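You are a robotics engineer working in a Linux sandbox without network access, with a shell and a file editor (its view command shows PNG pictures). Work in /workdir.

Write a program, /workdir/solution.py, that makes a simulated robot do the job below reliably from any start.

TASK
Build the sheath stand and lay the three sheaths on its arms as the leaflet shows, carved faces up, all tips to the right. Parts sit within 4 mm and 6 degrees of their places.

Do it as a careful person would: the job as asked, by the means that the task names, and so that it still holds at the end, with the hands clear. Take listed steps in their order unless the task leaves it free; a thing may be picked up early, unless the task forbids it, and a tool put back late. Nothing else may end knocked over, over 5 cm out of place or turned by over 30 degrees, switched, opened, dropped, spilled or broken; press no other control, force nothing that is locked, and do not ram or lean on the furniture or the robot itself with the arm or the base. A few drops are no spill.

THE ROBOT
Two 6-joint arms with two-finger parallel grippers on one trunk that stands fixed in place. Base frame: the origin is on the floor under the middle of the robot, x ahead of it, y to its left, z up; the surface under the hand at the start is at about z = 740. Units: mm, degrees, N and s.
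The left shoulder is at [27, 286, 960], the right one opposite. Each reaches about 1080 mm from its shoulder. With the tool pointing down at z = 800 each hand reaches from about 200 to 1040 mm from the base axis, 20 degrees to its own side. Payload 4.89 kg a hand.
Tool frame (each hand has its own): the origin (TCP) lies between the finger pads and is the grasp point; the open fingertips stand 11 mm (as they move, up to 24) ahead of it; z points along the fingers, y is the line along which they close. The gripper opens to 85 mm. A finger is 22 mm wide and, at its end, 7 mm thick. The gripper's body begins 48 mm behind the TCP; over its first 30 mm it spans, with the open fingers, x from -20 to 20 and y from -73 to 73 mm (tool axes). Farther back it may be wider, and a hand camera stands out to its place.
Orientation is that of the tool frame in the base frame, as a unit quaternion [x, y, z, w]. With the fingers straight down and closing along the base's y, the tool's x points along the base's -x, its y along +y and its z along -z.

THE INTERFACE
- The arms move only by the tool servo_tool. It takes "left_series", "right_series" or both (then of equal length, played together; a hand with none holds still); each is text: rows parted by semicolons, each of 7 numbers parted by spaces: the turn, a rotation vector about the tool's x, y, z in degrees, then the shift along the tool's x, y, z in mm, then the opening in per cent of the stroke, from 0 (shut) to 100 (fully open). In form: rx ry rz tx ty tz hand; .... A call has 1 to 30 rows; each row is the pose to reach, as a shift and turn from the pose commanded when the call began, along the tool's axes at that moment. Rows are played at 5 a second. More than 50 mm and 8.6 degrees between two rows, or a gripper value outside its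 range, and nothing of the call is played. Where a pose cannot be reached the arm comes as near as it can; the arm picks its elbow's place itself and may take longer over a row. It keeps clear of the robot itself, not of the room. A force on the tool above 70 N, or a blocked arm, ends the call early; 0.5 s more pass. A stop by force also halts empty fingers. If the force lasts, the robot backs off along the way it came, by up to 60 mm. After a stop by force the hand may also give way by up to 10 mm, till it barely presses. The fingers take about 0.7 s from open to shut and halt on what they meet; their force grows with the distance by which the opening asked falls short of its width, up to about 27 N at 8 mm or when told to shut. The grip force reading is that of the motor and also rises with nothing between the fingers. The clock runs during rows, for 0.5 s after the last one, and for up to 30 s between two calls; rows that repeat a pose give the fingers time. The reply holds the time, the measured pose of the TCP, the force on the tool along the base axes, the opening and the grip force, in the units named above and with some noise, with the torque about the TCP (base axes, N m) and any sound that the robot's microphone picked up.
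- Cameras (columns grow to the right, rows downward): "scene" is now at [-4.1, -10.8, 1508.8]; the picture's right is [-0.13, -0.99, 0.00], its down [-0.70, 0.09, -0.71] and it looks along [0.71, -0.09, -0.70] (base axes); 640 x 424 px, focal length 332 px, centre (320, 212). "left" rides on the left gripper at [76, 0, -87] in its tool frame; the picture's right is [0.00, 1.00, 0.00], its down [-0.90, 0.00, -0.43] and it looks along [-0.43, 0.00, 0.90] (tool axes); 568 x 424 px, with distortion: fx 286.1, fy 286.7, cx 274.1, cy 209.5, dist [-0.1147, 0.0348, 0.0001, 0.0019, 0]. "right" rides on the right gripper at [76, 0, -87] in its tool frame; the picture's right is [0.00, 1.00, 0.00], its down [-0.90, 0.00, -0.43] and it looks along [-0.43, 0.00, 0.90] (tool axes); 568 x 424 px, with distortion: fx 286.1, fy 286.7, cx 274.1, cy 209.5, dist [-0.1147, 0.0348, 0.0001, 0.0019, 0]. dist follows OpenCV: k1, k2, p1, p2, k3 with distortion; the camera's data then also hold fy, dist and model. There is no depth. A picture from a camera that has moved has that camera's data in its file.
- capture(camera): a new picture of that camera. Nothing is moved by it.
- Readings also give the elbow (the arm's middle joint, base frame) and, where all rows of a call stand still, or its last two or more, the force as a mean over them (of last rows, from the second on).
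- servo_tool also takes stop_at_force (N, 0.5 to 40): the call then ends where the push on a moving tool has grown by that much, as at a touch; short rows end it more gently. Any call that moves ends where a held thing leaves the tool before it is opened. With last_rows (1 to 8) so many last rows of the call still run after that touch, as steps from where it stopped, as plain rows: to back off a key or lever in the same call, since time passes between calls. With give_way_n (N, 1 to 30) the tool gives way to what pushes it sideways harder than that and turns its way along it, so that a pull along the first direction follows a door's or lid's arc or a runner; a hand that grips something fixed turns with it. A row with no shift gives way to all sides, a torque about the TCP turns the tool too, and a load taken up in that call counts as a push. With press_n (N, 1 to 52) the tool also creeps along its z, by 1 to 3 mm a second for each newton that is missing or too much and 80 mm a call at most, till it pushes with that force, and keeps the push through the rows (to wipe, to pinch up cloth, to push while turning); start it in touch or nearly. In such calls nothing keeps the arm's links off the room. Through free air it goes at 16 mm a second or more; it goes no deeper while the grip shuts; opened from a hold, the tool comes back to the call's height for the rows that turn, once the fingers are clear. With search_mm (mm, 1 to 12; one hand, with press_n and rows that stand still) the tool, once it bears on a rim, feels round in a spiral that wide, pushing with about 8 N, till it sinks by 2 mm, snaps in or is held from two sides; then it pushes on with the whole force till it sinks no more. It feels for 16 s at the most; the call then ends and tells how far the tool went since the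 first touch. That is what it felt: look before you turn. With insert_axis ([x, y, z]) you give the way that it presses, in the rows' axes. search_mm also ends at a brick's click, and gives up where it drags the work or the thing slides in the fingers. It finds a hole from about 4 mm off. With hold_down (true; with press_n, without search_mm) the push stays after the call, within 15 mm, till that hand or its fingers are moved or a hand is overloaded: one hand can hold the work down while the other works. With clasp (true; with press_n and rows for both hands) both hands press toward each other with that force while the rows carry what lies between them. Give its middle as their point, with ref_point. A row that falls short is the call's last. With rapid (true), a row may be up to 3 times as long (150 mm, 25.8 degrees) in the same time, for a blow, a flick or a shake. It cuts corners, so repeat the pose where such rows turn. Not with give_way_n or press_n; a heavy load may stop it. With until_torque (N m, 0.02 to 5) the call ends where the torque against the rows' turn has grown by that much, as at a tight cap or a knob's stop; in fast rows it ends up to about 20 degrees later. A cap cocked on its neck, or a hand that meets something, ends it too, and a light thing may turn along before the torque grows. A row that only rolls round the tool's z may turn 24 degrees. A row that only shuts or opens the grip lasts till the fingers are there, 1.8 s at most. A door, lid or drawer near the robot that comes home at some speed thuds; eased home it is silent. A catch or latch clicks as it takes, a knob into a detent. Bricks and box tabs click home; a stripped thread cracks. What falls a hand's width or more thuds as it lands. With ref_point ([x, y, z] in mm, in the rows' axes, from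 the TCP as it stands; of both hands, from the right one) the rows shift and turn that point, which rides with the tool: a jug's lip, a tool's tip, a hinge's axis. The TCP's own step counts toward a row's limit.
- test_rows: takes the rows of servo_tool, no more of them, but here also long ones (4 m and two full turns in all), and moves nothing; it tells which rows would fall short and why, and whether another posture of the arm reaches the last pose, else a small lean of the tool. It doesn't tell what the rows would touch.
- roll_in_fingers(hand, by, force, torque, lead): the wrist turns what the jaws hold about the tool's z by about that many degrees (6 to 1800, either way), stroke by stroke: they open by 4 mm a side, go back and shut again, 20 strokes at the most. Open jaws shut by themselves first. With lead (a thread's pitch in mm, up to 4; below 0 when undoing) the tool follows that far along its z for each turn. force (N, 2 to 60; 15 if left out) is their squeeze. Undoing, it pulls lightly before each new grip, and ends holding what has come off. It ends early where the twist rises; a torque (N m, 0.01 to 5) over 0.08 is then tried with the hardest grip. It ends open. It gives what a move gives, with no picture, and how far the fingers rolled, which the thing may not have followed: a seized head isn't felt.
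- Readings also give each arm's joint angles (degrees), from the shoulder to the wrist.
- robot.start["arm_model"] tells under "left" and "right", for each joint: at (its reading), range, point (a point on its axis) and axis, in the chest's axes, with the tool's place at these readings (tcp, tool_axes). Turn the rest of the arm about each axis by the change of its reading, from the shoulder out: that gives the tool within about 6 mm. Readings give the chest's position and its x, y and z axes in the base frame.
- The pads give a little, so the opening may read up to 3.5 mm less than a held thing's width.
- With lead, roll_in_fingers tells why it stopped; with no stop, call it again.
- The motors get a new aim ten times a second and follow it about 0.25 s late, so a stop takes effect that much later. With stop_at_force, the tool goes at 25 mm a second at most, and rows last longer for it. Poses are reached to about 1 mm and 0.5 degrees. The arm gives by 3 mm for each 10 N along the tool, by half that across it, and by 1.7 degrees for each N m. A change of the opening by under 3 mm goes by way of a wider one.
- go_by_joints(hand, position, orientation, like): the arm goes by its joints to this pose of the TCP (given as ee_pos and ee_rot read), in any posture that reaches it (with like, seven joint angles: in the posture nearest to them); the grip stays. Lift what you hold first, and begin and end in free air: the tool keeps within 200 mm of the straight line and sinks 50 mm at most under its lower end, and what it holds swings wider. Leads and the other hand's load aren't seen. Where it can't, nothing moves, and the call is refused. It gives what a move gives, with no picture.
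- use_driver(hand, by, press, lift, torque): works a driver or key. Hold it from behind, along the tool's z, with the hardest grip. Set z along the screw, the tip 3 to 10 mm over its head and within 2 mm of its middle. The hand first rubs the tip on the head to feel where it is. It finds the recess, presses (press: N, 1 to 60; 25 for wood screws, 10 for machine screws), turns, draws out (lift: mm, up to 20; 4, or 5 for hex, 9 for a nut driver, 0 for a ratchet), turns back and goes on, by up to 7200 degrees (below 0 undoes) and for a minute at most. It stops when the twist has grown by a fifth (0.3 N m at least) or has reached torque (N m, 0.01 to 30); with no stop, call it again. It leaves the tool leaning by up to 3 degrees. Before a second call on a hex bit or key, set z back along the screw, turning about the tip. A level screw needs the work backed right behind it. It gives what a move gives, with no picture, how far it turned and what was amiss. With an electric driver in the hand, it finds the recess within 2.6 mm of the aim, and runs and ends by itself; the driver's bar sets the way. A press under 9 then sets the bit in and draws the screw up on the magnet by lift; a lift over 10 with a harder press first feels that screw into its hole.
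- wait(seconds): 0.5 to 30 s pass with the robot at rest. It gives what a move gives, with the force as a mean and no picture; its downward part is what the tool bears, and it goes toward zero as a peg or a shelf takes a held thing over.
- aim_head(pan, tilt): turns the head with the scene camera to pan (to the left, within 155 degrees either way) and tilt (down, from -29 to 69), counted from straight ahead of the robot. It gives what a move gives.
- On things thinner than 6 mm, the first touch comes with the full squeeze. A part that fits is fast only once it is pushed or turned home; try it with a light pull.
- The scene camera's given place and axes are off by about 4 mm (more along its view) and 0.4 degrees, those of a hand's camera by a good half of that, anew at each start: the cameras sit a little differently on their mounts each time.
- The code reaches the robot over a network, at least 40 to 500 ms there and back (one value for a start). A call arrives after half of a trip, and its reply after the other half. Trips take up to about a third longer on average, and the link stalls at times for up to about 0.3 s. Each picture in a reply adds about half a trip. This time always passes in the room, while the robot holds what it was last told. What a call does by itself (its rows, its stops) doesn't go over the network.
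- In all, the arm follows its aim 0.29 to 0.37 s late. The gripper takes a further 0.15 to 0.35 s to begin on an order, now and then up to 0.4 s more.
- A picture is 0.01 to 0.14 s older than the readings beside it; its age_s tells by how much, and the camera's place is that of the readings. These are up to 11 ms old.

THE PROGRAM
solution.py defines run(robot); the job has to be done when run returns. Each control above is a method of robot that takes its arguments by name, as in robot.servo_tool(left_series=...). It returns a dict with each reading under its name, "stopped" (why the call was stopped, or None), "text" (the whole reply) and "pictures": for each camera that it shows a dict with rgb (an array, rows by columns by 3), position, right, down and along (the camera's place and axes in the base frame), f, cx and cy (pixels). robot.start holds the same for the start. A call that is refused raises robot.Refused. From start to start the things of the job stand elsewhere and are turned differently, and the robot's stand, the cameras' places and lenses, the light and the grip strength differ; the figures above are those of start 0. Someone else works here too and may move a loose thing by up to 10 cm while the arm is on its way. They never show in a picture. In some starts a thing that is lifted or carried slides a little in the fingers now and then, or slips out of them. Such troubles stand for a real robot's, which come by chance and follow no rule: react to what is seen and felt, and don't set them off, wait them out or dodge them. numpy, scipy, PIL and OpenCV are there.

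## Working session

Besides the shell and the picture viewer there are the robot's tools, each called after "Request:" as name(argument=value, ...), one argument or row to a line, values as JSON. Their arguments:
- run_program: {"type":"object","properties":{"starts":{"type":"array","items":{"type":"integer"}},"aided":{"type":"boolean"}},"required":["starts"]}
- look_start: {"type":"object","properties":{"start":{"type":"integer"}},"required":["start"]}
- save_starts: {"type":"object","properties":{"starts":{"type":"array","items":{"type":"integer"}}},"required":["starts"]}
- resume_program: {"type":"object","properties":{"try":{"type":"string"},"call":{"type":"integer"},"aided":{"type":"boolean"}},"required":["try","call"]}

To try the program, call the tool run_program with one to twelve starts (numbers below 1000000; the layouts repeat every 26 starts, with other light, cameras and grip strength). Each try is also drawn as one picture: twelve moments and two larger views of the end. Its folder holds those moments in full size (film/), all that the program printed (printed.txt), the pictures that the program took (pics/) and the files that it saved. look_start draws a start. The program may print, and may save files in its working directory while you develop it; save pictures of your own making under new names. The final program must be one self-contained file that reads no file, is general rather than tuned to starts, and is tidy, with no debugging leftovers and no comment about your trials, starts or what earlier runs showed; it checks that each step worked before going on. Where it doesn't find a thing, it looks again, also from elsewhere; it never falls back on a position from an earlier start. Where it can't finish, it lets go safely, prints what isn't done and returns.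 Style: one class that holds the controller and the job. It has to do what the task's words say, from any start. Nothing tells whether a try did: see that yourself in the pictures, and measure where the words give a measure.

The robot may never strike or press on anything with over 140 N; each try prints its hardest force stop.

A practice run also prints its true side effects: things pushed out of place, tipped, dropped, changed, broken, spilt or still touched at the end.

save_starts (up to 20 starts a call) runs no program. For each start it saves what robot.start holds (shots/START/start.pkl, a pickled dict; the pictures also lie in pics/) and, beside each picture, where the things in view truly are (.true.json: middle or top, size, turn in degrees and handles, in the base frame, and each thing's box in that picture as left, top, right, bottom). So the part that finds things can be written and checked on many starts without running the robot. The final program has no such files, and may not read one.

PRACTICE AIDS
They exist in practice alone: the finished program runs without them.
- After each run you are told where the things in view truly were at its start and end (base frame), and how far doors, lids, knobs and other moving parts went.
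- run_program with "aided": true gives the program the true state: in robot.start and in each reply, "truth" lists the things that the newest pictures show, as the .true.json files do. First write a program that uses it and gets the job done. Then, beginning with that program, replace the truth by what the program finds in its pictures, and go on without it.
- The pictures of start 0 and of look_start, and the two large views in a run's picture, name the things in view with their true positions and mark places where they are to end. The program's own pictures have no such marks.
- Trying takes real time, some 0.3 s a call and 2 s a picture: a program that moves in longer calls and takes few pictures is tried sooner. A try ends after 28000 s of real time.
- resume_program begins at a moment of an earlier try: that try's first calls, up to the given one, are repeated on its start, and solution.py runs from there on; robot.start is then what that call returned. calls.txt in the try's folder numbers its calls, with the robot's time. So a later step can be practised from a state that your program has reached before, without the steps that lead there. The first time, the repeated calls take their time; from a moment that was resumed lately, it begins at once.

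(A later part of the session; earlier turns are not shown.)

```bash
cd /workdir; sed -n 1,420p src/40_class.py
```

```text
# ---------------------------------------------------------------- the job

def joint(out, depth, force, tips, slack, beyond=.5, lean=np.eye(4), way=None, release=PLAY + 1):
    """How a kind of part goes to its seat, in the base's frame.

    out, depth: the way out of the joint, and how deep it is. force: the push that means it has caught.
    tips: the part's points that have to meet the joint. slack: how far it may shift and turn once it is in.
    beyond: how far it is pushed past its seat. lean: its pose in the hand at that time, from the seat.
    way: the shifts by which it leaves the joint. release: how much the fingers open to let it go.
    """
    way = np.array([out * (depth + 3), out * (depth + 15)] if way is None else way)
    return Record(out=out, depth=depth, force=force, tips=np.array(tips, float), firm=firmness(*slack),
                  free=np.where(out, 1, .5 if depth else 1), beyond=beyond, lean=lean, way=way, release=release)


ENDS = [(-POST_X, 0, 0), (POST_X, 0, 0)]
JOINTS = {"upright": joint(EZ, 20, 8, [(0, 0, -113)], ((2, 2, .15), (.3, .3, 1.5))),
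          "rail": joint(EZ, 26, 5, ENDS, (2, 1)),
          "arm": joint(-EY, 20.5, 2, [(0, 42.7, -5.6)], (2, 3), 2.0),
          "finial": joint(EZ, 11.5, 4, [(0, 0, -14.5)], (2, 3)),
          "sheath": joint(EZ, 0, 1.5, ENDS, ((4, 4, .3), (1.5, .2, 3)), 2.0, pose((0, 5.8, 5.5), (-18, 0, .6)),
                          [(0, -24 * k, 3 + 6.5 * k) for k in range(4)], 31)}
POSTS = [pose((x, POST_Y, 107)) for x in (-POST_X, POST_X)]

# The leaflet's steps: the kind of part and its seat in the base's frame.
STEPS = [Record(number=k, name=name, seat=seat, joint=JOINTS[name.split()[-1]]) for k, (name, seat) in enumerate(chain(
    [("upright", post) for post in POSTS],
    [("rail", pose((0, POST_Y + 14.1, 195.7)))],
    [("arm", post @ pose((0, -49.3, z + 5.6))) for z in HOLES_Z for post in POSTS],
    [("finial", post @ pose((0, DOWEL_Y, 116.7))) for post in POSTS],
    [(name + " sheath", pose((0, -26, 121.2 + z))) for name, z in zip(("dark", "red", "pale"), HOLES_Z)]))]

SURVEY = [((640, 330, 1200), 0, -2), ((720, 260, 1150), 0, 14), ((800, 450, 1080), -75, 12)]
NOTHING = np.zeros((0, 3, 5))


class StandBuilder:
    """Builds the sheath stand and lays the sheaths on it. A step that goes wrong raises RuntimeError."""

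    def __init__(self, robot):
        self.robot = robot
        self.parts = [Record(number=k, name=name, model=KIT[name], T=None, last=None, hand=None, seat=None, step=None)
                      for k, name in enumerate(["base"] + [step.name for step in STEPS])]
        self.base = self.parts[0]
        self.mounts = {hand: np.eye(4) for hand in HANDS}
        self.mount_weights = block_diag(*[firmness(3, .4)] * 2)
        self.table_hue = dict.fromkeys(HANDS)
        self.room = self.reserved = NOTHING
        self.table = self.zone = self.site = self.lens = None
        self.ready = self.reviewed = False
        self.setbacks, self.dice = 0, np.random.default_rng(0)
        self.read(robot.start)
        self.opening = dict.fromkeys(HANDS, STROKE)

    # ------------------------------------------------------------ moving

    def read(self, reply):
        """Takes the hands' poses and openings from a reply; what they hold goes with them."""
        self.reply = reply
        self.tool = {hand: pose(reply[hand + "_ee_pos"], Rotation.from_quat(reply[hand + "_ee_rot"]).as_matrix())
                     for hand in HANDS}
        self.width = {hand: reply[hand + "_grip_width"] for hand in HANDS}
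        for part in self.parts:
            if part.hand:
                part.T = self.tool[part.hand] @ part.held

    def load_of(self, hand):
        return next((part for part in self.parts if part.hand == hand), None)

    def arm(self, hand):
        return limbs(hand, self.tool[hand][None], self.width[hand])[0]

    def things(self, *left_out):
        """Boxes round the room's things and all parts whose place is known."""
        return np.concatenate([self.room] + [placed(part.T, part.model.boxes) for part in self.parts
                                             if part.T is not None and part not in left_out])

    def shaken(self, costs, scale):
        """The costs with a random part that grows with each setback, so that a failed choice is not made for ever."""
        return costs + self.dice.random(len(costs)) * scale * self.setbacks

    def servo(self, hand, poses, **options):
        """One call: the tool goes through the poses. Returns why it was stopped, or None."""
        rows = [[*turn_of(step), *step[:3, 3], self.opening[hand] / STROKE * 100]
                for step in inverse(self.tool[hand]) @ np.array(poses)]
        series = ";".join(" ".join(f"{value:.3f}" for value in row) for row in rows)
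        self.read(self.robot.servo_tool(**{hand + "_series": series}, **options))
        stopped = self.reply["stopped"]
        for part in self.parts:
            if part.hand and self.width[part.hand] < part.width - 3:
                self.read(self.robot.wait(seconds=.7))
                part.width = self.width[part.hand]
                if part.width < 4:
                    self.lose(part)
                    raise RuntimeError(f"the {part.name} slipped out of the fingers")
        return stopped

    def follow(self, hand, poses):
        """Takes the tool through free air, in as many calls as it needs."""
        poses = list(poses)
        while poses:
            poses = straight(self.tool[hand], poses[0], 48, 8.3) + poses[1:]
            stopped = self.servo(hand, poses[:30])
            far, turn = apart(self.tool[hand], poses[:30][-1])
            if stopped or far > 15 or turn > 5:
                raise RuntimeError(f"the {hand} arm did not get there: {stopped or 'it fell short'}")
            poses = poses[30:]

    def glide(self, hand, goal, mm=25.0):
        self.follow(hand, straight(self.tool[hand], goal, mm, 5) + [goal])

    def lift(self, hand, shifts, mm):
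        """Takes the tool through some shifts from where it is."""
        stops = [shifted(self.tool[hand], shift) for shift in (0, *shifts)]
        self.follow(hand, [T for A, B in zip(stops, stops[1:]) for T in straight(A, B, mm)] + stops[-1:])

    def settle(self, hand, goal, points, tolerance, axis):
        """Glides to the goal and corrects till some points of the tool's frame are right, seen along an axis."""
        for _ in range(4):
            self.glide(hand, goal, 10)
            if np.linalg.norm(np.cross(carry(self.tool[hand] - goal, points), axis), axis=1).max() < tolerance:
                break

    def push(self, hand, shift, force, mm=1.5):
        """Moves the tool slowly in a straight line till it meets a force. Returns whether it did."""
        goal = shifted(self.tool[hand], shift)
        poses = straight(self.tool[hand], goal, max(mm, np.linalg.norm(shift) / 28))
        return bool(self.servo(hand, poses + [goal], stop_at_force=force))

    def set_opening(self, hand, width):
        self.opening[hand] = min(width, STROKE)
        self.servo(hand, [self.tool[hand]])

    def route_to(self, hand, goal, margin=15):
        """Tool poses of a free way to the goal for a hand and its load, or None."""
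        part, start, width = self.load_of(hand), self.tool[hand], max(self.width[hand], self.opening[hand])
        fixed = np.concatenate([self.things(part), self.arm(OTHER[hand])])
        if room_at(hand, goal[None], self.opening[hand] or self.width[hand], fixed)[0] < -2:
            return None
        if part is None:
            return route(hand, start, goal, width, fixed, margin)
        front = self.zone[0][0] + 10
        return route(hand, start, goal, width, fixed, margin, placed(part.held, part.model.boxes), front,
                     (front + self.site[0, 3]) / 2 - 15)

    def travel(self, hand, goal, beyond=()):
        """Goes to the goal round all that is known; the other arm makes room for it and for the poses beyond."""
        other, poses = OTHER[hand], np.array([goal, *beyond])
        crowded = room_at(hand, poses, self.width[hand], self.arm(other), 40).min() < 20
        way = None if crowded and not self.load_of(other) else self.route_to(hand, goal)
        if way is None and not self.load_of(other):
            self.park(other)
            way = self.route_to(hand, goal)
        way = way or self.route_to(hand, goal, 5) or self.route_to(hand, goal, 1)
        if way is None:
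            raise RuntimeError(f"no free way for the {hand} arm")
        self.follow(hand, way + [goal])

    def park(self, hand):
        """Takes an arm out of the way; if the other one bars it, that goes first."""
        for margin, mover in product((15, 5, 1), (hand, OTHER[hand], hand)):
            if apart(self.tool[hand], PARKED[hand])[0] > 20:
                self.follow(mover, self.route_to(mover, PARKED[mover], margin) or [])
        if apart(self.tool[hand], PARKED[hand])[0] > 20:
            raise RuntimeError(f"no free way to park the {hand} arm")

    # ------------------------------------------------------------ looking

    def view(self, hand):
        """A new picture from a hand's camera."""
        picture = self.robot.capture(camera=hand)["pictures"][hand]
        view = make_view(picture, hand, self.mounts[hand], self.table_hue[hand], dict(self.tool),
                         np.concatenate([self.arm(h) for h in HANDS]))
        if self.table_hue[hand] is None:
            self.table_hue[hand] = view.table
        self.lens = view
        return view

    def guess(self, part):
        """What is known of a part's pose, as the start of a fit."""
        if part.hand:
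            firm = firmness_about(part.held[1, :3], .15, 6, 1.5 if part.name == "finial" else 6, .25)
        else:
            firm = part.step.joint.firm if part.step else resting(part.T)
        return Record(model=part.model, T=part.held if part.hand else part.T, firm=firm, hand=part.hand,
                      screens=self.things(part))

    def lying_parts(self):
        return [part for part in self.parts if part.hand is None and part.seat is None]

    def missing(self):
        return [part for part in self.parts if part.T is None]

    def lose(self, part):
        part.last = part.last if part.T is None else part.T[:3, 3]
        part.T = part.hand = part.seat = part.step = None

    def search(self, views, rests=None):
        """Looks in the views for the parts whose place is not known, the large ones first."""
        for name in sorted({part.name for part in self.missing()}, key=lambda name: -KIT[name].half.prod()):
            parts, model = [part for part in self.missing() if part.name == name], KIT[name]
            riders = [part for part in self.parts if part.step and name == "base"]
            core = np.concatenate([model.core] + [placed(part.seat, part.model.core) for part in riders])
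            found = find_lying(Record(**{**vars(model), "core": core}), views, self.things(*riders), len(parts),
                               model.rests[:rests], self.table)
            for part, guess in zip(parts, found):
                if guess.score > (SURE if rests is None else SURE / 2):
                    self.put(part, righted(guess, views))

    def observe(self, views):
        """Follows the lying parts in the views; one that is not where it was is looked for."""
        parts = [part for part in self.lying_parts() if part.T is not None]
        guesses = [self.guess(part) for part in parts]
        fit(guesses, views, SEEK)
        for part, guess in zip(parts, guesses):
            if guess.sight > .5 and guess.score > SURE:
                self.put(part, guess.T)
            elif guess.sight > .6 and guess.score < SURE * .8:
                self.lose(part)
        self.search(views)

    def put(self, part, T):
        """Notes where a part is; what is mounted goes with the base."""
        if part is self.base:
            for other in self.parts:
                if other.seat is not None:
                    other.T = T @ other.seat
        part.T = T

    def overview(self):
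        """Pictures of the whole table from both hands."""
        views = []
        for place, turn, pitch in SURVEY:
            for hand in HANDS:
                self.opening[hand] = STROKE
                self.follow(hand, self.route_to(hand, camera_at(hand, place, turn, pitch)) or [])
            views += [self.view(hand) for hand in HANDS]
        return views

    def calibrate(self, guesses, views, reaches):
        """Fits the guesses, and learns from them how the cameras sit on the hands."""
        corrections, weights = fit(guesses, views, reaches, self.mount_weights)
        self.mount_weights = inverse(inverse(weights) + inverse(block_diag(*[firmness(.15, .025)] * 2)))
        for hand in HANDS:
            self.mounts[hand] = self.mounts[hand] @ corrections[hand]
        for view in views:
            view.T = view.T @ corrections[view.hand]

    def survey(self):
        """The first look: finds the leaflet and all parts, and learns how the cameras sit."""
        views = self.overview()
        for hand in HANDS:
            self.travel(hand, camera_at(hand, (760, 120, 1050), 60, -5))
            views.append(self.view(hand))
        leaflet = find_leaflet(views)
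        if leaflet is None:
            raise RuntimeError("the leaflet was not found")
        self.room = np.array([box((-8, 8), (-218, 218), (0, 305), leaflet @ pose(turn=EY * 27))])
        self.table = (520, 1260), leaflet[1, 3] + np.array([-720, 700])
        self.search(views, 2)
        found = [part for part in self.parts if part.T is not None]
        guesses = [self.guess(part) for part in found]
        self.calibrate(guesses, views, (12, 12, 12, 10, 10, 10, 8, 8, 8, 6, 6, 6, 4, 4, 3, 3, 2, 2))
        for part, guess in zip(found, guesses):
            part.T = guess.T if guess.score > SURE and part.name == "upright" else None
        self.search(views, 1)
        self.search(views)
        self.furnish(leaflet)

    def furnish(self, leaflet):
        """Notes the wall, the next bench and the part of the table to work on, going by the leaflet in its middle."""
        x, y = leaflet[:2, 3]
        self.zone = (x - 465, y - 520), (x, y + 520)
        self.room = np.concatenate([self.room[:1], [box((-500, 1500), (y - 900, y - 775), (0, 2000)),
                                                    box((500, 1500), (y + 725, 1500), (0, 1050))]])

    def glance(self, place, rises, turns=range(0, 360, 15)):
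        """A picture of a place on the table from some side, as a list; it is empty if no free hand gets there."""
        stand = NOTHING if self.base.T is None else box((-125, 125), (-70, 70), (0, 240), self.base.T)[None]
        for hand in sorted(HANDS, key=lambda hand: -(place + heading(np.mean(turns)) * 200) @ MIRROR[hand][1, :3]):
            if not self.load_of(hand):
                self.opening[hand] = STROKE
                self.park(OTHER[hand])
                if self.take_vantage(hand, place, [], stand, rises, (260, 320), turns):
                    return [self.view(hand)]
        return []

    def find_astray(self, part, views, place):
        """Guesses for a part round a place that does not lie flat on the table: on the base, or propped on things."""
        screens, base, model = self.things(part), self.base, part.model
        alike = self.things(part, *(other for other in self.parts if other.model.stuff != model.stuff))
        guesses = [guess for lump in unexplained(views, model.stuff, place, screens, alike)
                   for guess in find_fallen(model, views, screens, lump)]
        if base.T is not None and model.stuff != base.model.stuff:
            on_top = find_lying(model, views, self.things(part, base), 3, model.rests,
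                                base.T[:2, 3, None] + (-170, 170), TABLE + 2 * base.model.half[2])
            guesses += [guess for guess in on_top
                        if (np.abs(carry(inverse(base.T), guess.T[:3, 3])) < base.model.half)[:2].all()]
        return guesses

    def look_for(self, part):
        """Looks from four sides at where a part was last: it may have fallen on or against something."""
        place = np.array([*part.last[:2], TABLE + 20])
        views = [view for turn, rises in ((110, (45, 55)), (180, (40, 50)), (180, (78, 88)), (250, (45, 55)))
                 for view in self.glance(place, rises, range(turn - 30, turn + 31, 15))]
        self.observe(views)
        if len(views) < 2 or part is self.base:
            return
        needed = SURE
        if part.T is not None:
            flat = self.guess(part)
            fit([flat], views, (3, 2, 2))
            needed = flat.score + .06
        for guess in self.find_astray(part, views, place) if needed < .76 else ():
            if guess.score > needed:
                part.T, needed = righted(guess, views), guess.score

    def look_around(self):
        """Looks for the missing parts: first where they were last, then all over the table."""
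        for part in self.missing():
            if part.T is None and part.last is not None:
                self.look_for(part)
        views = []
        for x, y in product((860, 680, 1030), (0, 220, -220, 440, -440, 620, -620)):
            if self.missing():
                views += self.glance(np.array([x, y, TABLE]), (55, 70))
                self.observe(views[-3:])
        if self.missing():
            raise RuntimeError(f"the {self.missing()[0].name} was not found")

    def vantages(self, hand, target, parts, busy, rises, distances, turns):
        """Tool poses from which the camera tells best how the parts lie round a target, the best first."""
        sights = [-heading(turn) * np.cos(rise) - EZ * np.sin(rise)
                  for turn in turns for rise in np.radians(rises)]
        places = np.array([facing(sight, -EZ, target - sight * far) for sight in sights for far in distances])
        tools = places[:, None] @ np.array([pose(turn=EZ * roll) for roll in range(0, 360, 30)]) @ inverse(CAMERA)
        q = joints(hand, tools)
        costs = np.where(leeway(q) > 6, effort(q, joints(hand, self.tool[hand])) / 30, np.inf)
        fixed, reached = np.concatenate([self.things(), busy, self.arm(OTHER[hand])]), np.isfinite(costs)
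        costs[reached] += np.where(room_at(hand, tools[reached], self.opening[hand], fixed, 25) > 24, 0, np.inf)
        tools, costs = tools[np.arange(len(tools)), costs.argmin(1)], self.shaken(costs.min(1), .1)
        order = np.argsort(costs)[:min(np.isfinite(costs).sum(), 120)]
        other_eye = self.tool[OTHER[hand]] @ CAMERA
        for part in parts:
            guess, point = self.guess(part), carry(inverse(part.T), target)
            screens = np.concatenate([guess.screens, self.arm(OTHER[hand])])
            known = guess.firm + weights_from(self.lens, other_eye, part.model, part.T, screens) / 4
            for k in order:
                own = np.concatenate([screens, hands_at(tools[k], self.opening[hand])])
                costs[k] += doubt(known + weights_from(self.lens, tools[k] @ CAMERA, part.model, part.T, own), point)
        return tools[order[np.argsort(costs[order])]]

    def take_vantage(self, hand, target, parts, busy, rises=(22, 36, 50, 65), distances=(170, 220, 280),
                     turns=range(0, 360, 15)):
        """Takes the hand to where it sees the parts round a target well. Returns whether it found such a place."""
        for tool in self.vantages(hand, target, parts, busy, rises, distances, turns)[:8]:
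            way = self.route_to(hand, tool)
            if way is not None:
                self.follow(hand, way + [tool])
                return True
        return False

    # ------------------------------------------------------------ taking things up

    def placings(self, hand, grips, goals, way, fixed, enough=40, least=1.5):
        """Cost of setting a part down with each grip, and the goal that is best for it; the first are preferred."""
        tools = (goals[:, None] @ grips.tools).reshape(-1, 4, 4)
        costs = (grips.costs + .1 * np.arange(len(goals))[:, None]).ravel()
        costs = self.shaken(costs, .5) + effort(joints(hand, tools), joints(hand, PARKED[hand])) / 6
        costs = strain(hand, tools, np.tile(grips.widths, len(goals)), way, fixed, costs, enough, least)
        costs = costs.reshape(len(goals), -1)
        return costs.min(0), costs.argmin(0)

    def meeting(self, part, giver, grip, width, takes, fixed, start):
        """The best way to hand a part over: cost, the part's pose, and the taker's grip and width; or None."""
        taker, costs = OTHER[giver], crowding(takes, grip, width)
        best = np.argsort(costs)[:min(np.isfinite(costs).sum(), 8)]
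        if not len(best):
            return None
        poses = np.array([shifted(TURNS, (self.zone[0][0] + x, self.site[1, 3] + y, z))
                          for x in (70, 130) for y in (-130, 0, 130) for z in (880, 950, 1030)]).reshape(-1, 4, 4)
        q = joints(giver, poses @ grip)
        reached = np.minimum(leeway(q), leeway(joints(giver, backed(poses @ grip, STANDOFF)))) > 8
        poses, first = poses[reached], effort(q[reached], start) / 4 + (poses[reached, 2, 3] - TABLE) / 150
        options = []
        for k in best:
            tools = poses @ takes.tools[k]
            q = joints(taker, tools)
            total = first + costs[k] + effort(q, takes.ends[k]) / 4
            total[np.minimum(leeway(q), leeway(joints(taker, backed(tools, STANDOFF)))) < 8] = np.inf
            options += [(total[n], n, k) for n in np.argsort(total)[:25] if np.isfinite(total[n])]
        if not options:
            return None
        costs, places, chosen = (list(column) for column in zip(*sorted(options)))
        poses, takes = poses[places], subset(takes, chosen)
        giving, taking = (
            np.stack([limbs(hand, backed(poses @ tools, back), widths + PLAY) for back in (0, STANDOFF)], 1)
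            for hand, tools, widths in ((giver, grip, width), (taker, takes.tools, takes.widths)))
        for k, T in enumerate(poses):
            both = np.concatenate([*giving[k], *taking[k], placed(T, part.model.boxes)])
            if (lowest(both) > TABLE + 45 and gaps(giving[k, :, -11:], np.concatenate(taking[k]), 40).min() > 30
                    and gaps(both[None], fixed, 26)[0] > 25):
                return Record(cost=costs[k], T=T, grip=takes.tools[k], width=takes.widths[k])
        return None

    def takings(self, hand, part, goals, way, fixed):
        """The grips with which a hand could set the part down, with its joint angles as it does so."""
        grips = grips_of(part.name)
        costs, best = self.placings(hand, grips, goals, way, fixed, 200)
        takes = subset(Record(tools=grips.tools, widths=grips.widths, costs=costs), np.isfinite(costs))
        takes.ends = joints(hand, goals[best[np.isfinite(costs)]] @ takes.tools)
        return takes

    def relays(self, hand, part, takes):
        """The grips in which a hand could hold a part for the other hand to get one of its best takes."""
        grips = grips_of(part.name)
        costs = [crowding(grips, takes.tools[k], takes.widths[k]) for k in np.argsort(takes.costs)[:6]]
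        return Record(tools=grips.tools, widths=grips.widths,
```

```bash
cd /workdir; sed -n 420,730p src/40_class.py
```

```text
        return Record(tools=grips.tools, widths=grips.widths,
                      costs=self.shaken(np.min([grips.costs + np.inf, *costs], axis=0), .5),
                      ends=np.tile(joints(hand, PARKED[hand]), (len(grips.costs), 1)))

    def pickings(self, hand, part, fixed, way=LIFT, enough=400):
        """The grips with which a hand could take a part from the table."""
        grips = grips_from_above(part.name, part.T)
        tools = part.T @ grips.tools
        grips.costs = strain(hand, tools, grips.widths, way, fixed,
                             grips.costs + effort(joints(hand, tools), joints(hand, PARKED[hand])) / 6, enough)
        return subset(grips, np.isfinite(grips.costs))

    def bother(self, part, fixed):
        """How hard it is to take a part from the table; infinite if it cannot be done."""
        return min(self.pickings(hand, part, fixed, enough=10).costs.min(initial=np.inf) for hand in HANDS)

    def choose_grip(self, parts, goals, way):
        """Which part to take up, and how: best so that it can go to a goal directly or through the other hand."""
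        picks = [(part, hand, self.pickings(hand, part, self.things(part), way_out(part, self.things(part))))
                 for part in parts for hand in HANDS]
        picks = [(part, hand, grips) for part, hand, grips in picks if len(grips.costs)]
        if not picks:
            self.free_up(parts[0])
            raise RuntimeError(f"the {parts[0].name} could not be taken up where it lay")
        options = []
        for n, (part, hand, grips) in enumerate(picks):
            costs = self.placings(hand, grips, goals, way, self.things(part))[0]
            options += [(costs.min(), n, costs.argmin())] if np.isfinite(costs.min()) else []
        if not options or min(options)[0] > 12:
            for n, (part, hand, grips) in enumerate(picks):
                fixed = self.things(part)
                takes = self.takings(OTHER[hand], part, goals, way, fixed)
                plans = ((k, self.meeting(part, hand, grips.tools[k], grips.widths[k], takes, fixed,
                                          joints(hand, part.T @ grips.tools[k])))
                         for k in np.argsort(grips.costs)[:60])
                options += islice(((grips.costs[k] + plan.cost, n, k) for k, plan in plans if plan), 6)
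        _, n, k = min(options or [(grips.costs.min(), n, grips.costs.argmin()) for n, (*_, grips) in enumerate(picks)])
        part, hand, grips = picks[n]
        return part, hand, grips.tools[k], grips.widths[k]

    def close_on(self, hand, part, place, grip, width):
        """Moves the open fingers in along themselves and shuts them on the part."""
        tool, opening = place @ grip, self.opening[hand]
        self.settle(hand, backed(tool, 28), np.zeros((1, 3)), 1.0, tool[:3, 2])
        if self.push(hand, (tool - self.tool[hand])[:3, 3], 8, 5):
            self.glide(hand, backed(tool, STANDOFF))
            raise RuntimeError(f"the fingers met something on their way to the {part.name}")
        off = inverse(self.tool[hand]) @ tool
        self.set_opening(hand, 0)
        if abs(self.width[hand] - width) > (1.4 if width < 15 else 3):
            self.set_opening(hand, opening)
            self.glide(hand, backed(tool, STANDOFF))
            if part in self.lying_parts():
                self.lose(part)
            raise RuntimeError(f"the fingers did not close on the {part.name}")
        part.hand, part.width = hand, self.width[hand]
        part.held = pose(off[:3, 3] * (1, 0, 1), turn_of(off) * (0, 1, 0)) @ inverse(grip)
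        part.T = self.tool[hand] @ part.held

    def take(self, part, hand, grip, width):
        """Grips a lying part after a look from right above it. Returns False if that shows it has moved."""
        before = part.T
        self.opening[hand] = width + PLAY
        self.travel(hand, backed(before @ grip, STANDOFF), [before @ grip])
        view = self.view(hand)
        self.put(part, best_lying(self.guess(part), view))
        self.observe([view])
        if self.missing():
            raise RuntimeError(f"the {self.missing()[0].name} is not where it was")
        room = room_at(hand, (part.T @ grip)[None], width + PLAY, self.things(part))[0]
        if max(apart(before, part.T)) > 12 or room < 0:
            return False
        self.close_on(hand, part, part.T, grip, width)
        return True

    def pick(self, parts, goals, way):
        """Takes one of the parts up from the table, and returns it."""
        for _ in range(4):
            part, hand, grip, width = self.choose_grip(parts, goals, way)
            if self.take(part, hand, grip, width):
                self.lift(hand, way_out(part, self.things(part)), 15)
                return part
        raise RuntimeError(f"the {parts[0].name} keeps moving")

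    def check_hold(self, part, views):
        """Finds how a held part really lies in the fingers. Returns whether it was seen."""
        pivot = EY * min(8, np.degrees(6 / part.model.half.max()))
        rings = [[pose((6 * x, 0, 6 * z), pivot * turn) @ part.held
                  for x, z, turn in product(range(-n, n + 1), range(-n, n + 1), range(-n - 1, n + 2))] for n in (1, 3)]
        best = refit(self.guess(part), views, *rings)
        if best.score < SURE * .8:
            return False
        part.held = righted(best, views)
        part.T = self.tool[part.hand] @ part.held
        return True

    def hand_over(self, part, goals, way):
        """Passes a part to the other hand, for that to set it down or else to pass it back. Returns whether it can."""
        giver, taker, fixed = part.hand, OTHER[part.hand], self.things(part)

        def meet(takes):
            start = joints(giver, self.tool[giver])
            return self.meeting(part, giver, inverse(part.held), part.width, takes, fixed, start)

        plan = (meet(self.takings(taker, part, goals, way, fixed))
                or meet(self.relays(taker, part, self.takings(giver, part, goals, way, fixed))))
        if plan is None:
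            return False
        self.park(taker)
        self.travel(giver, plan.T @ inverse(part.held))
        self.opening[taker] = plan.width + PLAY
        self.travel(taker, backed(part.T @ plan.grip, STANDOFF))
        if not self.check_hold(part, [self.view(hand) for hand in HANDS]):
            raise RuntimeError(f"the {part.name} is not seen in the {giver} hand")
        if room_at(taker, (part.T @ plan.grip)[None], plan.width + PLAY, self.arm(giver))[0] > 7:
            width = part.width
            self.close_on(taker, part, part.T, plan.grip, plan.width)
            self.set_opening(giver, width + PLAY + 2)
            self.glide(giver, backed(self.tool[giver], STANDOFF))
        return True

    def goal_for(self, part, goals, way):
        """Index of the goal that suits the present grip best, or None."""
        grip = Record(tools=inverse(part.held)[None], widths=np.array([part.width]), costs=np.zeros(1))
        costs, best = self.placings(part.hand, grip, goals, way, self.things(part), least=-.5)
        return best[0] if np.isfinite(costs[0]) else None

    def fetch(self, parts, goals, way):
        """Gets one of the parts into a hand. Returns it and the index of a goal that it can go to, or None for that."""
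        self.empty_hands(parts)
        part = next((part for part in parts if part.hand), None) or self.pick(parts, goals, way)
        for _ in range(4):
            if self.goal_for(part, goals, way) is not None or not self.hand_over(part, goals, way):
                break
        return part, self.goal_for(part, goals, way)

    def let_go(self, hand, part, play):
        """Opens the fingers and draws the hand back."""
        part.hand = None
        self.set_opening(hand, part.width + play)
        self.glide(hand, backed(self.tool[hand], STANDOFF), 15)

    # ------------------------------------------------------------ making room

    def free_spots(self, part, up, near):
        """Some poses, unlike each other, in which a part could lie away from the stand with an axis up."""
        (front, right), (_, left) = self.zone
        places = level_grid((front + 25, 960), (right, left), 25.0, 0).reshape(-1, 3)
        spots = np.concatenate([shifted(np.tile(lying(part.model, up, (0, 0), turn), (len(places), 1, 1)), places)
                                for turn in range(0, 360, 30)])
        boxes = placed(spots, part.model.boxes)
        room = gaps(boxes, np.concatenate([self.things(part), self.reserved]), 40)
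        inside = (boxes[..., 0, 3] - np.abs(boxes[..., 0, :3] * boxes[..., 4]).sum(-1)).min(1) > front
        costs = np.add(*apart(pose(near, part.T[:3, :3]), spots)) - 10 * room + np.maximum(spots[:, 0, 3] - 850, 0) * 3
        costs, chosen = np.where(inside & (room > 15), self.shaken(costs, 60), np.inf), []
        while len(chosen) < 16 and np.isfinite(costs.min()):
            chosen.append(costs.argmin())
            costs[np.add(*apart(spots[chosen[-1]], spots)) < 70] = np.inf
        return spots[chosen]

    def set_down(self, part, goals):
        """Brings a part to one of some places on the table."""
        index = self.fetch([part], goals, LIFT)[1]
        if index is None:
            raise RuntimeError(f"no way to lay the {part.name} down")
        hand, goal = part.hand, goals[index]
        self.travel(hand, shifted(goal, LIFT[-1]) @ inverse(part.held), [goal @ inverse(part.held)])
        self.check_hold(part, [self.view(hand)])
        self.glide(hand, shifted(goal, LIFT[0]) @ inverse(part.held), 12)
        self.push(hand, -LIFT[0] - EZ, 7)
        self.let_go(hand, part, PLAY + 1)
        part.T = goal
        self.observe([self.view(hand)])

    def put_aside(self, part, near=None):
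        """Lays a part on a free place, near where it is or near a given point, without turning it over if it can."""
        rests = part.model.rests if part.hand else [max(part.model.rests, key=part.T[2, :3].dot)]
        choices = [self.free_spots(part, up, part.T[:3, 3] if near is None else near) for up in rests]
        choices = [spots for spots in choices if len(spots)]
        if not choices:
            raise RuntimeError(f"no free place for the {part.name}")
        direct = (spots for spots in choices if part.hand and self.goal_for(part, spots, LIFT) is not None)
        self.set_down(part, next(direct, choices[0]))

    def shed(self, part):
        """Lowers a part, however it lies in the fingers, till it touches a free place on the table, and lets go."""
        hand, fixed, height = part.hand, self.things(part), EZ * 2 * part.model.half.max()
        (front, right), (_, left) = self.zone
        tools = np.array([facing(-EZ, heading(turn), place) for turn in range(0, 360, 45)
                          for place in level_grid((front + 90, 900), (right, left), 50.0, TABLE + 27).reshape(-1, 3)])
        room = np.minimum(gaps(placed(tools @ part.held, part.model.boxes), fixed, 50),
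                          room_at(hand, tools, part.width + 30, fixed, 50))
        for k in np.argsort(np.add(*apart(self.tool[hand], tools)) / 30 - room)[:20]:
            way = self.route_to(hand, shifted(tools[k], height))
            if way is not None:
                self.follow(hand, way + [shifted(tools[k], height)])
                self.push(hand, -height, 4)
                self.let_go(hand, part, 30)
                return self.lose(part)
        raise RuntimeError(f"no way to let the {part.name} go")

    def nudge(self, part):
        """Moves a part that cannot be gripped toward a freer place: the shut fingers push it, or press and draw it."""
        fixed = self.things(part)
        moves = np.array([heading(turn) * far for far in (0, 40, 80, 120) for turn in range(0, 360, 15)])
        poses = shifted(slides(part.T, moves, 16)[:, :7], EZ)
        beside = fixed[corners_of(fixed)[..., 2].max(1) > lowest(placed(part.T, part.model.boxes)) + 3]
        room = gaps(placed(poses, part.model.boxes).reshape(-1, 1, 3, 5), beside, 50).reshape(len(moves), 7, -1)
        ends = poses[:, -1, :2, 3]
        costs = (np.linalg.norm((ends - (790, 0)) / (6, 25), axis=1) + np.maximum(ends[:, 0] - 930, 0)
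                 - room[:, -1].mean(1))
        useful = ((costs < costs[0] - 2) & (room.min((1, 2)) > min(room[0, 0].min(), 4) - 2)
                  & (ends[:, 0] > self.zone[0][0] + 100))
        moves = moves[useful][np.argsort(self.shaken(costs[useful], 3))]
        for pressing, move, hand in product((False, True), moves, HANDS):
            tools = pokes(spots_on(part) if pressing else spots_behind(part, move))
            move, shut = move + unit(move) * 12 * (not pressing), np.zeros(len(tools))
            efforts = apart(part.T, tools)[0] / 40 + tools[:, 2, 2]
            efforts = efforts if pressing else strain(hand, tools, shut, [0 * EZ], self.things(), efforts, 300)
            efforts = strain(hand, tools, shut, np.linspace(0, move, 5)[1:], fixed, efforts)
            if np.isfinite(efforts.min()):
                tool = tools[efforts.argmin()]
                self.set_opening(hand, 0)
                self.travel(hand, backed(tool, STANDOFF), [tool, shifted(tool, move)])
                self.glide(hand, shifted(backed(tool, 25 * (not pressing)), EZ * 8 * pressing), 12)
                if pressing and self.push(hand, -EZ * 30, 3):
                    self.servo(hand, straight(self.tool[hand], shifted(self.tool[hand], move), 6), press_n=4,
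                               insert_axis=list(-tool[2, :3]))
                elif not pressing and not self.push(hand, (tool - self.tool[hand])[:3, 3], 5, 4):
                    self.push(hand, move, 8, 4)
                part.T = shifted(part.T, (self.tool[hand] - tool)[:3, 3] * (1, 1, 0))
                self.glide(hand, backed(shifted(self.tool[hand], EZ * 8), STANDOFF), 12)
                return self.lose(part)
        return None

    def shift_stand(self, move, fixed):
        """Slides the stand over the table, by the foot of an upright if it has one. Returns whether it could."""
        base, way = self.base, np.linspace(0, move, 6)
        for handle, hand in product(list(filter(None, map(self.sitter, STEPS[:2]))) or [base], HANDS):
            grips = grips_of(handle.name)
            tools = handle.T @ grips.tools
            costs = strain(hand, tools, grips.widths, way[:1], self.things(handle), (tools[:, 2, 3] - TABLE) / 20, 200)
            costs = strain(hand, shifted(tools, move), grips.widths, -way[1:], fixed, costs)
            if np.isfinite(costs.min()):
                k = costs.argmin()
                self.opening[hand] = grips.widths[k] + PLAY
                self.travel(hand, backed(tools[k], STANDOFF), [tools[k], shifted(tools[k], move)])
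                self.observe([self.view(hand)])
                self.close_on(hand, handle, handle.T, grips.tools[k], grips.widths[k])
                start, place, handle.hand = self.tool[hand], base.T, None
                self.push(hand, move, 30, 3)
                self.put(base, shifted(place, (self.tool[hand] - start)[:3, 3] * (1, 1, 0)))
                self.let_go(hand, handle, PLAY + 1)
                self.site, self.reserved = base.T, placed(pose(move), self.reserved)
                return True
        return False

    def free_up(self, part):
        """Makes room round a part that cannot be gripped: moves a neighbour or the stand, or else the part itself."""
        for other in self.lying_parts()[1:]:
            if other is not part and apart(part.T, other.T)[0] < 250 and np.isfinite(
                    self.bother(part, self.things(part, other)) + self.bother(other, self.things(other))):
                return self.put_aside(other)
        base, stand = self.base, [self.base] + [other for other in self.parts if other.step]
        rest, boxes = self.things(part, *stand), np.concatenate([placed(one.T, one.model.boxes) for one in stand])
        moves = np.array([heading(turn) * far for far in (40, 80, 130, 190) for turn in range(0, 360, 30)])
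        ways = placed(slides(base.T, moves, 16)[:, :7], base.model.core)[:, :, 0]
        if part.T[2, 3] < TABLE + 28 and np.isfinite(self.bother(part, rest)):
            for move in moves[~grazes(ways, rest) & ~grazes(ways, placed(part.T, part.model.boxes))]:
                if (self.well_sited(shifted(base.T, move))
                        and self.bother(part, np.concatenate([rest, placed(pose(move), boxes)])) < 15
                        and self.shift_stand(move, self.things(*stand))):
                    return None
        return self.nudge(part)

    def empty_hands(self, kept=()):
        """Lays down on the table what the hands hold, but for the kept parts."""
        for part in self.parts:
            if part.hand and part not in kept:
                with suppress(RuntimeError):
                    self.put_aside(part)
                if part.hand:
                    self.park(OTHER[part.hand])
                    self.shed(part)

    def well_sited(self, T):
        """Whether a base at T faces the robot where both hands can work on it."""
        return (T[0, 3] < 932 and abs(T[1, 3]) < 135 and -T[1, 0] > np.cos(np.radians(28))
                and gaps(placed(T, self.base.model.core)[None], self.room)[0] > 25)

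    def plan_slide(self):
        """How to slide the base to a good site, or else toward one, with few things in the way."""
        base = self.base
        moves = np.array(list(product(np.arange(800, 981, 15) - base.T[0, 3], np.arange(-120, 121, 20) - base.T[1, 3],
                                      np.arange(-200, 201, 10) - (turn_of(base.T)[2] + 90) % 10)))
        poses = slides(base.T, moves, 11)
        boxes, sites = placed(poses, base.model.core)[:, :, 0], poses[:, -1]
        askew = np.degrees(np.arccos(np.clip(-sites[:, 1, 0], -1, 1)))
        costs = (np.abs(sites[:, 0, 3] - 860) / 60 + np.abs(sites[:, 1, 3]) / 100 + askew / 10
                 + np.abs(moves[:, 2]) / 200 + 30 * ((askew > 15) | (sites[:, 0, 3] > 925)))
        for part in self.lying_parts()[1:]:
            costs += grazes(boxes, placed(part.T, part.model.boxes)) * (3 + part.model.half.max() / 30)
        costs[grazes(boxes, self.room) | (gaps(boxes[:, -1:], self.room, 50) < 45)] = np.inf
        picks = [(hand, self.pickings(hand, base, self.things(base))) for hand in HANDS]
        for k in np.argsort(self.shaken(costs, 3))[:np.isfinite(costs).sum()]:
            for hand, grips in picks:
                tools = poses[k] @ grips.tools[:, None]
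                q = joints(hand, np.concatenate([tools, backed(tools[:, -1:], STANDOFF)], 1))
                fits = (leeway(q).min(1) > 4) & (np.abs(np.diff(q, axis=1)).max((1, 2)) < 60)
                for n in sorted(np.nonzero(fits)[0], key=lambda n: grips.costs[n] + 20 * grips.tools[n, 2, 2]):
                    if room_at(hand, tools[n], grips.widths[n] + PLAY, self.room).min() > 10:
```

```bash
cd /workdir; sed -n 730,1030p src/40_class.py
```

```text
                    if room_at(hand, tools[n], grips.widths[n] + PLAY, self.room).min() > 10:
                        return Record(move=moves[k], poses=poses[k], hand=hand, grip=grips.tools[n],
                                      width=grips.widths[n])
        raise RuntimeError("no way to slide the base")

    def slide_base(self, plan):
        """Pinches the base between a mortise and its end, and slides it over the table."""
        base, hand = self.base, plan.hand
        self.park(OTHER[hand])
        if self.take(base, hand, plan.grip, plan.width):
            count = 3 + int(max(np.linalg.norm(plan.move[:2]) / 4, abs(plan.move[2]) / 3))
            level = facing(EZ, base.T[:3, 1], (*base.T[:2, 3], TABLE + base.model.half[2]))
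            poses = slides(level, plan.move[None], count)[0]
            self.follow(hand, shifted(poses, EZ) @ inverse(base.held))
            self.let_go(hand, base, PLAY + 1)
            base.T = poses[-1]
            self.observe([self.view(hand)])

    def in_the_way(self, poses):
        """A lying part that bars the base's way, or that is easier to take up now than once the stand has grown."""
        boxes = placed(poses, self.base.model.core)[:, 0]
        for part in self.lying_parts()[1:]:
            if grazes(boxes[None], placed(part.T, part.model.boxes))[0]:
                return part
            if self.well_sited(self.site) and apart(part.T, self.site)[0] < 330:
                last = max(k for k, step in enumerate(STEPS) if step.name == part.name)
                fixed = np.concatenate([self.room, boxes[-1:]] + [placed(self.site @ step.seat, KIT[step.name].boxes)
                                                                  for step in STEPS[:last]])
                if self.bother(part, fixed) > 6 and np.isfinite(self.bother(part, self.things(part))):
                    return part
        return None

    def prepare_site(self):
        """Takes one step toward a base that faces the robot, with room to work round it."""
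        self.ready = False
        self.empty_hands()
        plan = None if self.well_sited(self.base.T) else self.plan_slide()
        poses = plan.poses if plan else self.base.T[None]
        self.site = poses[-1]
        self.reserved = np.concatenate([placed(poses, self.base.model.core)[:, 0],
                                        [box((-190, 190), (-150, 300), (-14, 200), self.site)]])
        part = self.in_the_way(poses)
        if part:
            self.put_aside(part)
        elif plan:
            self.slide_base(plan)
        else:
            self.ready = True

    # ------------------------------------------------------------ building

    def sitter(self, step):
        """The part that has been brought to a step's seat, or None."""
        return next((part for part in self.parts if part.step is step), None)

    def hosts_of(self, step):
        """The parts that take or bear a step's part."""
        if step.name == "upright":
            return [self.base]
        return [self.sitter(post) for post in STEPS[:2] if post.seat[0, 3] * step.seat[0, 3] >= 0]

    def frame_of(self, step):
        """The base's frame, going by the parts that bear a step's part."""
        if step.name == "upright":
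            return self.base.T
        hosts = self.hosts_of(step)
        frames = [host.T @ inverse(host.seat) for host in hosts]
        if len(hosts) == 1:
            return frames[0]
        left, right = (carry(frame, step.seat[:3, 3] + EX * host.seat[0, 3]) for frame, host in zip(frames, hosts))
        return facing(EZ, np.cross(EZ, right - left), (left + right) / 2) @ pose(-step.seat[:3, 3])

    def align(self, part, step):
        """Measures a held part and the parts that are to take it, with both cameras."""
        views, hosts = [self.view(hand) for hand in HANDS], self.hosts_of(step)
        self.check_hold(part, views)
        self.follow_base(views)
        guesses = [self.guess(part)] + [refit(self.guess(host), views, around(host.T, 2.5, (EX, EY))) for host in hosts]
        self.calibrate(guesses, views, (6, 5, 4, 3, 2, 2))
        for one, guess in zip((part, *hosts), guesses):
            if guess.score < SURE * .8:
                self.observe(views)
                raise RuntimeError(f"the {one.name} is not seen where it should be")
        part.held, part.T = guesses[0].T, self.tool[part.hand] @ guesses[0].T
        for host, guess in zip(hosts, guesses[1:]):
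            self.put(host, guess.T)

    def follow_base(self, views):
        """Measures the base anew if the views show that it has moved, and takes all on it to be in its seat."""
        still, free = self.guess(self.base), self.guess(self.base)
        still.firm = firmness(.08, .03)
        fit([still, free], views, SEEK)
        self.put(self.base, free.T if free.sight > .3 and free.score > max(still.score + .15, SURE) else self.base.T)

    def rock_in(self, part, step, aim):
        """Eases the rail from the uprights' tops into their slots: one edge first, up to the wall, then righted."""
        hand, frame = part.hand, self.frame_of(step)

        def tool(side, y, z, tilt):
            edge = pose(aim[:3, 3] - EY * 6 * side)
            rocked = edge @ pose((0, y * side, 13 + z), EX * tilt * side) @ inverse(edge)
            return frame @ rocked @ aim @ inverse(part.held)

        side = max((1, -1), key=lambda side: room_at(hand, tool(side, 2, 0, 10)[None], part.width,
                                                     self.arm(OTHER[hand]), 60)[0])
        self.glide(hand, shifted(self.tool[hand], EZ * 3), 3)
        self.settle(hand, tool(side, 2, 3, 10), carry(part.held, step.joint.tips), .7, EZ)
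        self.push(hand, -EZ * 5.5, 2.5)
        self.servo(hand, [tool(side, *row) for row in (
            (1, -1.8, 10), (0, -1.8, 10), (-1, -1.8, 10), (-2, -1.8, 10), (-2, -2.4, 9), (-2, -3, 8), (-2, -3.6, 6),
            (-1.5, -4.3, 4), (-1, -5, 2), (0, -6, 0), (0, -6, 0))], stop_at_force=6)

    def insert(self, part, step, aim):
        """Pushes a held part home. Where it catches, it is drawn out and tried a little to the side."""
        hand, fitting = part.hand, step.joint
        out = self.frame_of(step)[:3, :3] @ fitting.out

        def short():
            return ((carry(part.T, fitting.tips) - carry(self.frame_of(step) @ aim, fitting.tips)) @ out).max()

        for attempt in range(8):
            if attempt:
                self.align(part, step)
            aside = carry(facing(fitting.out, EX), heading(137.5 * attempt)) * .42 * np.sqrt(attempt)
            hover = self.frame_of(step) @ shifted(aim, fitting.way[0] + aside)
            self.settle(hand, hover @ inverse(part.held), carry(part.held, fitting.tips), .55, out)
            for again in range(3):
                self.push(hand, -out * (short() + fitting.beyond), fitting.force * (1 + bool(again)))
                if step.name == "rail" and 8 < short() < 17 and not again:
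                    self.rock_in(part, step, aim)
                    self.push(hand, -out * (short() + fitting.beyond), fitting.force)
                if short() > 3:
                    break
                self.align(part, step)
                if short() < 1 + again / 2:
                    return
            self.glide(hand, shifted(self.tool[hand], out * (fitting.depth + 4 - short())), 4)
        raise RuntimeError(f"the {part.name} does not go in")

    def inspect(self, steps, views):
        """Measures how the parts of these steps sit. One that is not seen twice running counts as missing."""
        self.follow_base(views)
        for step in filter(self.sitter, STEPS[:2] + [step for step in steps if step.name != "upright"]):
            part = self.sitter(step)
            part.T = seat = self.frame_of(step) @ part.seat
            guess = refit(self.guess(part), views, around(seat, 5, np.eye(3)))
            seen = guess.score > SURE * .8
            part.T = seat if not seen else righted(guess, views) if steps == [step] else guess.T
            part.miss = carry(inverse(seat) @ part.T, step.joint.tips / 2) - step.joint.tips / 2
            if step in steps and (seen or guess.sight > .4):
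                if not seen and not part.sits:
                    self.lose(part)
                part.sits = (seen and np.linalg.norm(part.miss * step.joint.free, axis=1).max() < 3
                             and apart(seat, part.T)[1] < 30)

    def look_over(self, steps):
        """Inspects mounted parts from where both hands see them well."""
        parts = [self.sitter(step) for step in steps]
        target = np.mean([part.T[:3, 3] for part in parts], axis=0)
        for hand in HANDS:
            self.opening[hand] = STROKE
            self.park(hand)
        distances = (200, 250) if len(parts) < 3 else (290, 330)
        for hand in HANDS:
            self.take_vantage(hand, target, parts[-2:], NOTHING, (20, 35, 50), distances)
        self.inspect(steps, [self.view(hand) for hand in HANDS])

    def regrip(self, part, step, way):
        """Takes hold again of a mounted part that does not sit right."""
        seat = self.frame_of(step) @ part.seat
        grips, place = grips_of(part.name), seat @ step.joint.lean @ inverse(seat) @ part.T
        costs = {hand: self.placings(hand, grips, place[None], way, self.things(part))[0] for hand in HANDS}
        hand = min(HANDS, key=lambda hand: costs[hand].min() + apart(self.tool[hand], place)[0] / 100)
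        if np.isinf(costs[hand].min()):
            raise RuntimeError(f"no way to take the {part.name} again")
        k = costs[hand].argmin()
        self.opening[hand] = grips.widths[k] + step.joint.release
        self.travel(hand, backed(place @ grips.tools[k], STANDOFF), [place @ grips.tools[k]])
        self.close_on(hand, part, place, grips.tools[k], grips.widths[k])
        part.seat = part.step = None

    def bring(self, part, step, seat, fetched):
        """Takes a held part to its seat, while the other hand watches. Returns False if its grip no longer serves."""
        hand, fitting, aim = part.hand, step.joint, seat @ step.joint.lean

        def tool(shift):
            return self.frame_of(step) @ shifted(aim, shift) @ inverse(part.held)

        tools = [tool(shift) for shift in (0, *fitting.way)]
        if fetched:
            self.travel(hand, tools[-1], tools)
        busy = np.concatenate(limbs(hand, np.array([backed(tools[0], STANDOFF), *tools]), part.width + PLAY))
        target = carry(self.frame_of(step) @ shifted(aim, fitting.way[0]), fitting.tips.mean(0))
        self.take_vantage(OTHER[hand], target, [part, *self.hosts_of(step)], busy)
        self.align(part, step)
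        goal, way = self.frame_of(step) @ aim, fitting.way @ self.base.T[:3, :3].T
        if apart(goal, part.T)[1] > 90 or self.goal_for(part, goal[None], way) is None:
            self.lift(hand, [] if fetched else way, 5)
            return False
        for shift in fitting.way[:0:-1] if fetched and len(fitting.way) > 2 else ():
            self.glide(hand, tool(shift), 10)
        try:
            self.insert(part, step, aim)
        except RuntimeError:
            for shift in fitting.way if part.hand else ():
                self.glide(hand, tool(shift), 5)
            raise
        return True

    def mount(self, step):
        """One of the leaflet's steps: takes a part to its seat, lets go and looks how it sits.

        A part that slips out close to its seat may have dropped into it, and is looked for there first.
        """
        fitting, part, self.reviewed = step.joint, self.sitter(step), False
        way, fetched = fitting.way @ self.base.T[:3, :3].T, part is None
        if fetched:
            seats = step.seat @ KIT[step.name].twins
            loose = [part for part in self.parts if part.name == step.name and part.step is None]
            part, index = self.fetch(loose, self.frame_of(step) @ seats @ fitting.lean, way)
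            if index is None:
                self.put_aside(part, carry(self.base.T, -EY * 220))
                raise RuntimeError(f"the {part.name} had to be laid down for another grip")
            seat = seats[index]
        else:
            seat = part.seat
            self.regrip(part, step, way)
        place = self.frame_of(step) @ seat
        try:
            if not self.bring(part, step, seat, fetched):
                return
        except RuntimeError:
            if part.T is None and np.linalg.norm(part.last - place[:3, 3]) < 80:
                part.T, part.seat, part.step, part.sits = place, seat, step, False
            raise
        self.let_go(part.hand, part, fitting.release)
        part.seat, part.step, part.sits = seat, step, True
        self.inspect([step], [self.view(hand) for hand in HANDS])

    def undone(self):
        return [step for step in STEPS if not (self.sitter(step) and self.sitter(step).sits)]

    # ------------------------------------------------------------ the whole job

    def advance(self):
        """Does the next piece of the work."""
        if self.zone is None:
            self.survey()
        elif self.missing():
            self.look_around()
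        elif not self.ready or not self.sitter(STEPS[0]) and max(apart(self.base.T, self.site)) > 15:
            self.prepare_site()
        elif not self.undone():
            self.look_over(STEPS)
            self.reviewed = True
        else:
            step = self.undone()[0]
            if self.sitter(step):
                self.look_over([step])
            if step in self.undone() and not self.missing():
                self.mount(step)

    def recover(self):
        """Gets the hands clear after a setback; after several, starts afresh with empty hands and a new look."""
        for hand in HANDS:
            if not self.load_of(hand):
                clear, fixed = backed(self.tool[hand], STANDOFF), np.concatenate([self.things(), self.arm(OTHER[hand])])
                if self.opening[hand] == 0 and room_at(hand, clear[None], 25, fixed)[0] > 2:
                    self.servo(hand, straight(self.tool[hand], clear, 15))
                self.set_opening(hand, max(self.opening[hand], 25))
                self.park(hand)
        if self.setbacks > 1 and self.zone:
            self.empty_hands()
            self.observe(self.overview())

    def run(self):
        """Works till the finished stand has been looked over or nothing helps, then gets the hands clear."""
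        for _ in range(120):
            left = len(self.undone())
            if self.reviewed and not left or self.setbacks > 9:
                break
            try:
                self.advance()
            except Exception as trouble:
                print("Setback:", trouble)
                self.setbacks += 1
                with suppress(Exception):
                    self.recover()
            if len(self.undone()) < left:
                self.setbacks = 0
        for hand in HANDS:
            with suppress(Exception):
                self.empty_hands()
                self.park(hand)
        undone = [step.name for step in self.undone()]
        print("Not done: " + ", ".join(undone) if undone else "The stand is built and the sheaths lie on it.")


def run(robot):
    StandBuilder(robot).run()
```

```bash
cd /workdir; cat runs/026_start173/printed.txt | cut -c1-200 | head -40; head -c 600 runs/026_start173/calls.txt; wc -l runs/026_start173/calls.txt; ls runs/026_start173/pics | tr '\n' ' ' | sed 's/[0-9]*_[a-z]*.json //g'
```

```text
Setback: the upright is not seen where it should be
Setback: the upright is not seen where it should be
Setback: the upright is not seen where it should be
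Setback: the upright is not seen where it should be
Setback: the upright is not seen where it should be
Setback: the upright is not seen where it should be
Setback: the upright is not seen where it should be
Setback: the upright is not seen where it should be
Setback: the arm was not found
Setback: the upright is not seen where it should be
Not done: rail, arm, arm, arm, arm, arm, arm, finial, finial, dark sheath, red sheath, pale sheath
1 2.1 s servo_tool
2 4.0 s servo_tool
3 4.1 s capture
4 4.2 s capture
5 5.8 s servo_tool
6 7.3 s servo_tool
7 7.3 s capture
8 7.4 s capture
9 10.4 s servo_tool
10 13.3 s servo_tool
11 13.3 s capture
12 13.4 s capture
13 18.0 s servo_tool
14 18.0 s capture
15 22.6 s servo_tool
16 22.6 s capture
17 45.5 s servo_tool
18 45.6 s capture
19 48.1 s servo_tool
20 50.3 s servo_tool
21 52.2 s servo_tool
22 53.9 s servo_tool
23 58.9 s servo_tool
24 62.5 s servo_tool
25 62.5 s capture
26 62.6 s capture
27 64.2 s servo_tool
28 65.3 s servo_tool
29 69.7 s servo_tool
30 69.7 s capture
31 69.8 s capture
32 71612 runs/026_start173/calls.txt
000_left.png 000_right.png 000_scene.png 003_left.png 004_right.png 008_left.png 009_right.png 013_left.png 014_right.png 016_left.png 019_right.png 022_left.png 031_left.png 032_right.png 038_left.png 039_right.png 042_left.png 043_right.png 046_left.png 057_left.png 058_right.png 068_left.png 069_right.png 074_left.png 075_right.png 079_left.png 080_right.png 082_left.png 094_left.png 095_right.png 105_left.png 106_right.png 114_left.png 115_right.png 122_left.png 123_right.png 140_left.png 141_right.png 149_left.png 150_right.png 158_left.png 159_right.png 165_left.png 166_right.png 173_left.png 179_left.png 183_left.png 184_right.png 187_left.png 188_right.png 191_left.png 192_right.png 195_right.png 204_left.png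 205_right.png 210_right.png 215_right.png 218_left.png 219_right.png 223_left.png 224_right.png 227_left.png 228_right.png 230_right.png 238_left.png 239_right.png 244_right.png 249_right.png 253_left.png 254_right.png 257_left.png 258_right.png 261_left.png 262_right.png 265_left.png 269_right.png 271_right.png 273_right.png 277_left.png 279_left.png 282_right.png 285_left.png 288_right.png 298_left.png 299_right.png 303_right.png 308_right.png 312_left.png 313_right.png 316_left.png 317_right.png 320_left.png 321_right.png 324_left.png 327_right.png 329_right.png 332_right.png 334_right.png 342_left.png 343_right.png 347_right.png 352_right.png 355_left.png 356_right.png 359_left.png 360_right.png 364_left.png 365_right.png 367_right.png 375_left.png 376_right.png 382_right.png 387_right.png 390_left.png 391_right.png 394_left.png 395_right.png 399_left.png 400_right.png 403_left.png 406_right.png 408_right.png 410_right.png 414_left.png 416_left.png 419_right.png 422_left.png 425_right.png 429_left.png 432_right.png 435_left.png 437_left.png 440_right.png 449_left.png 450_right.png 454_right.png 459_right.png 462_left.png 463_right.png 466_left.png 467_right.png 471_left.png 472_right.png 475_left.png 478_right.png 480_right.png 482_right.png 485_left.png 487_left.png 491_right.png 494_left.png 497_right.png 500_left.png 503_right.png 506_left.png 508_left.png 511_right.png 515_left.png 518_right.png 521_left.png 524_right.png 527_left.png 529_left.png 532_right.png 535_left.png 539_right.png 542_left.png 545_right.png 551_left.png 552_right.png 555_left.png 556_right.png 559_left.png 560_right.png 563_left.png 566_right.png 569_right.png 571_right.png 574_left.png 576_left.png 579_right.png 582_left.png 585_right.png 589_left.png 592_right.png 595_left.png 597_left.png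 600_right.png 602_right.png 610_left.png 611_right.png 617_left.png 618_right.png 622_left.png 623_right.png 632_left.png 633_right.png 643_left.png 644_right.png 658_left.png 659_right.png 662_left.png 663_right.png 666_left.png 667_right.png 
```

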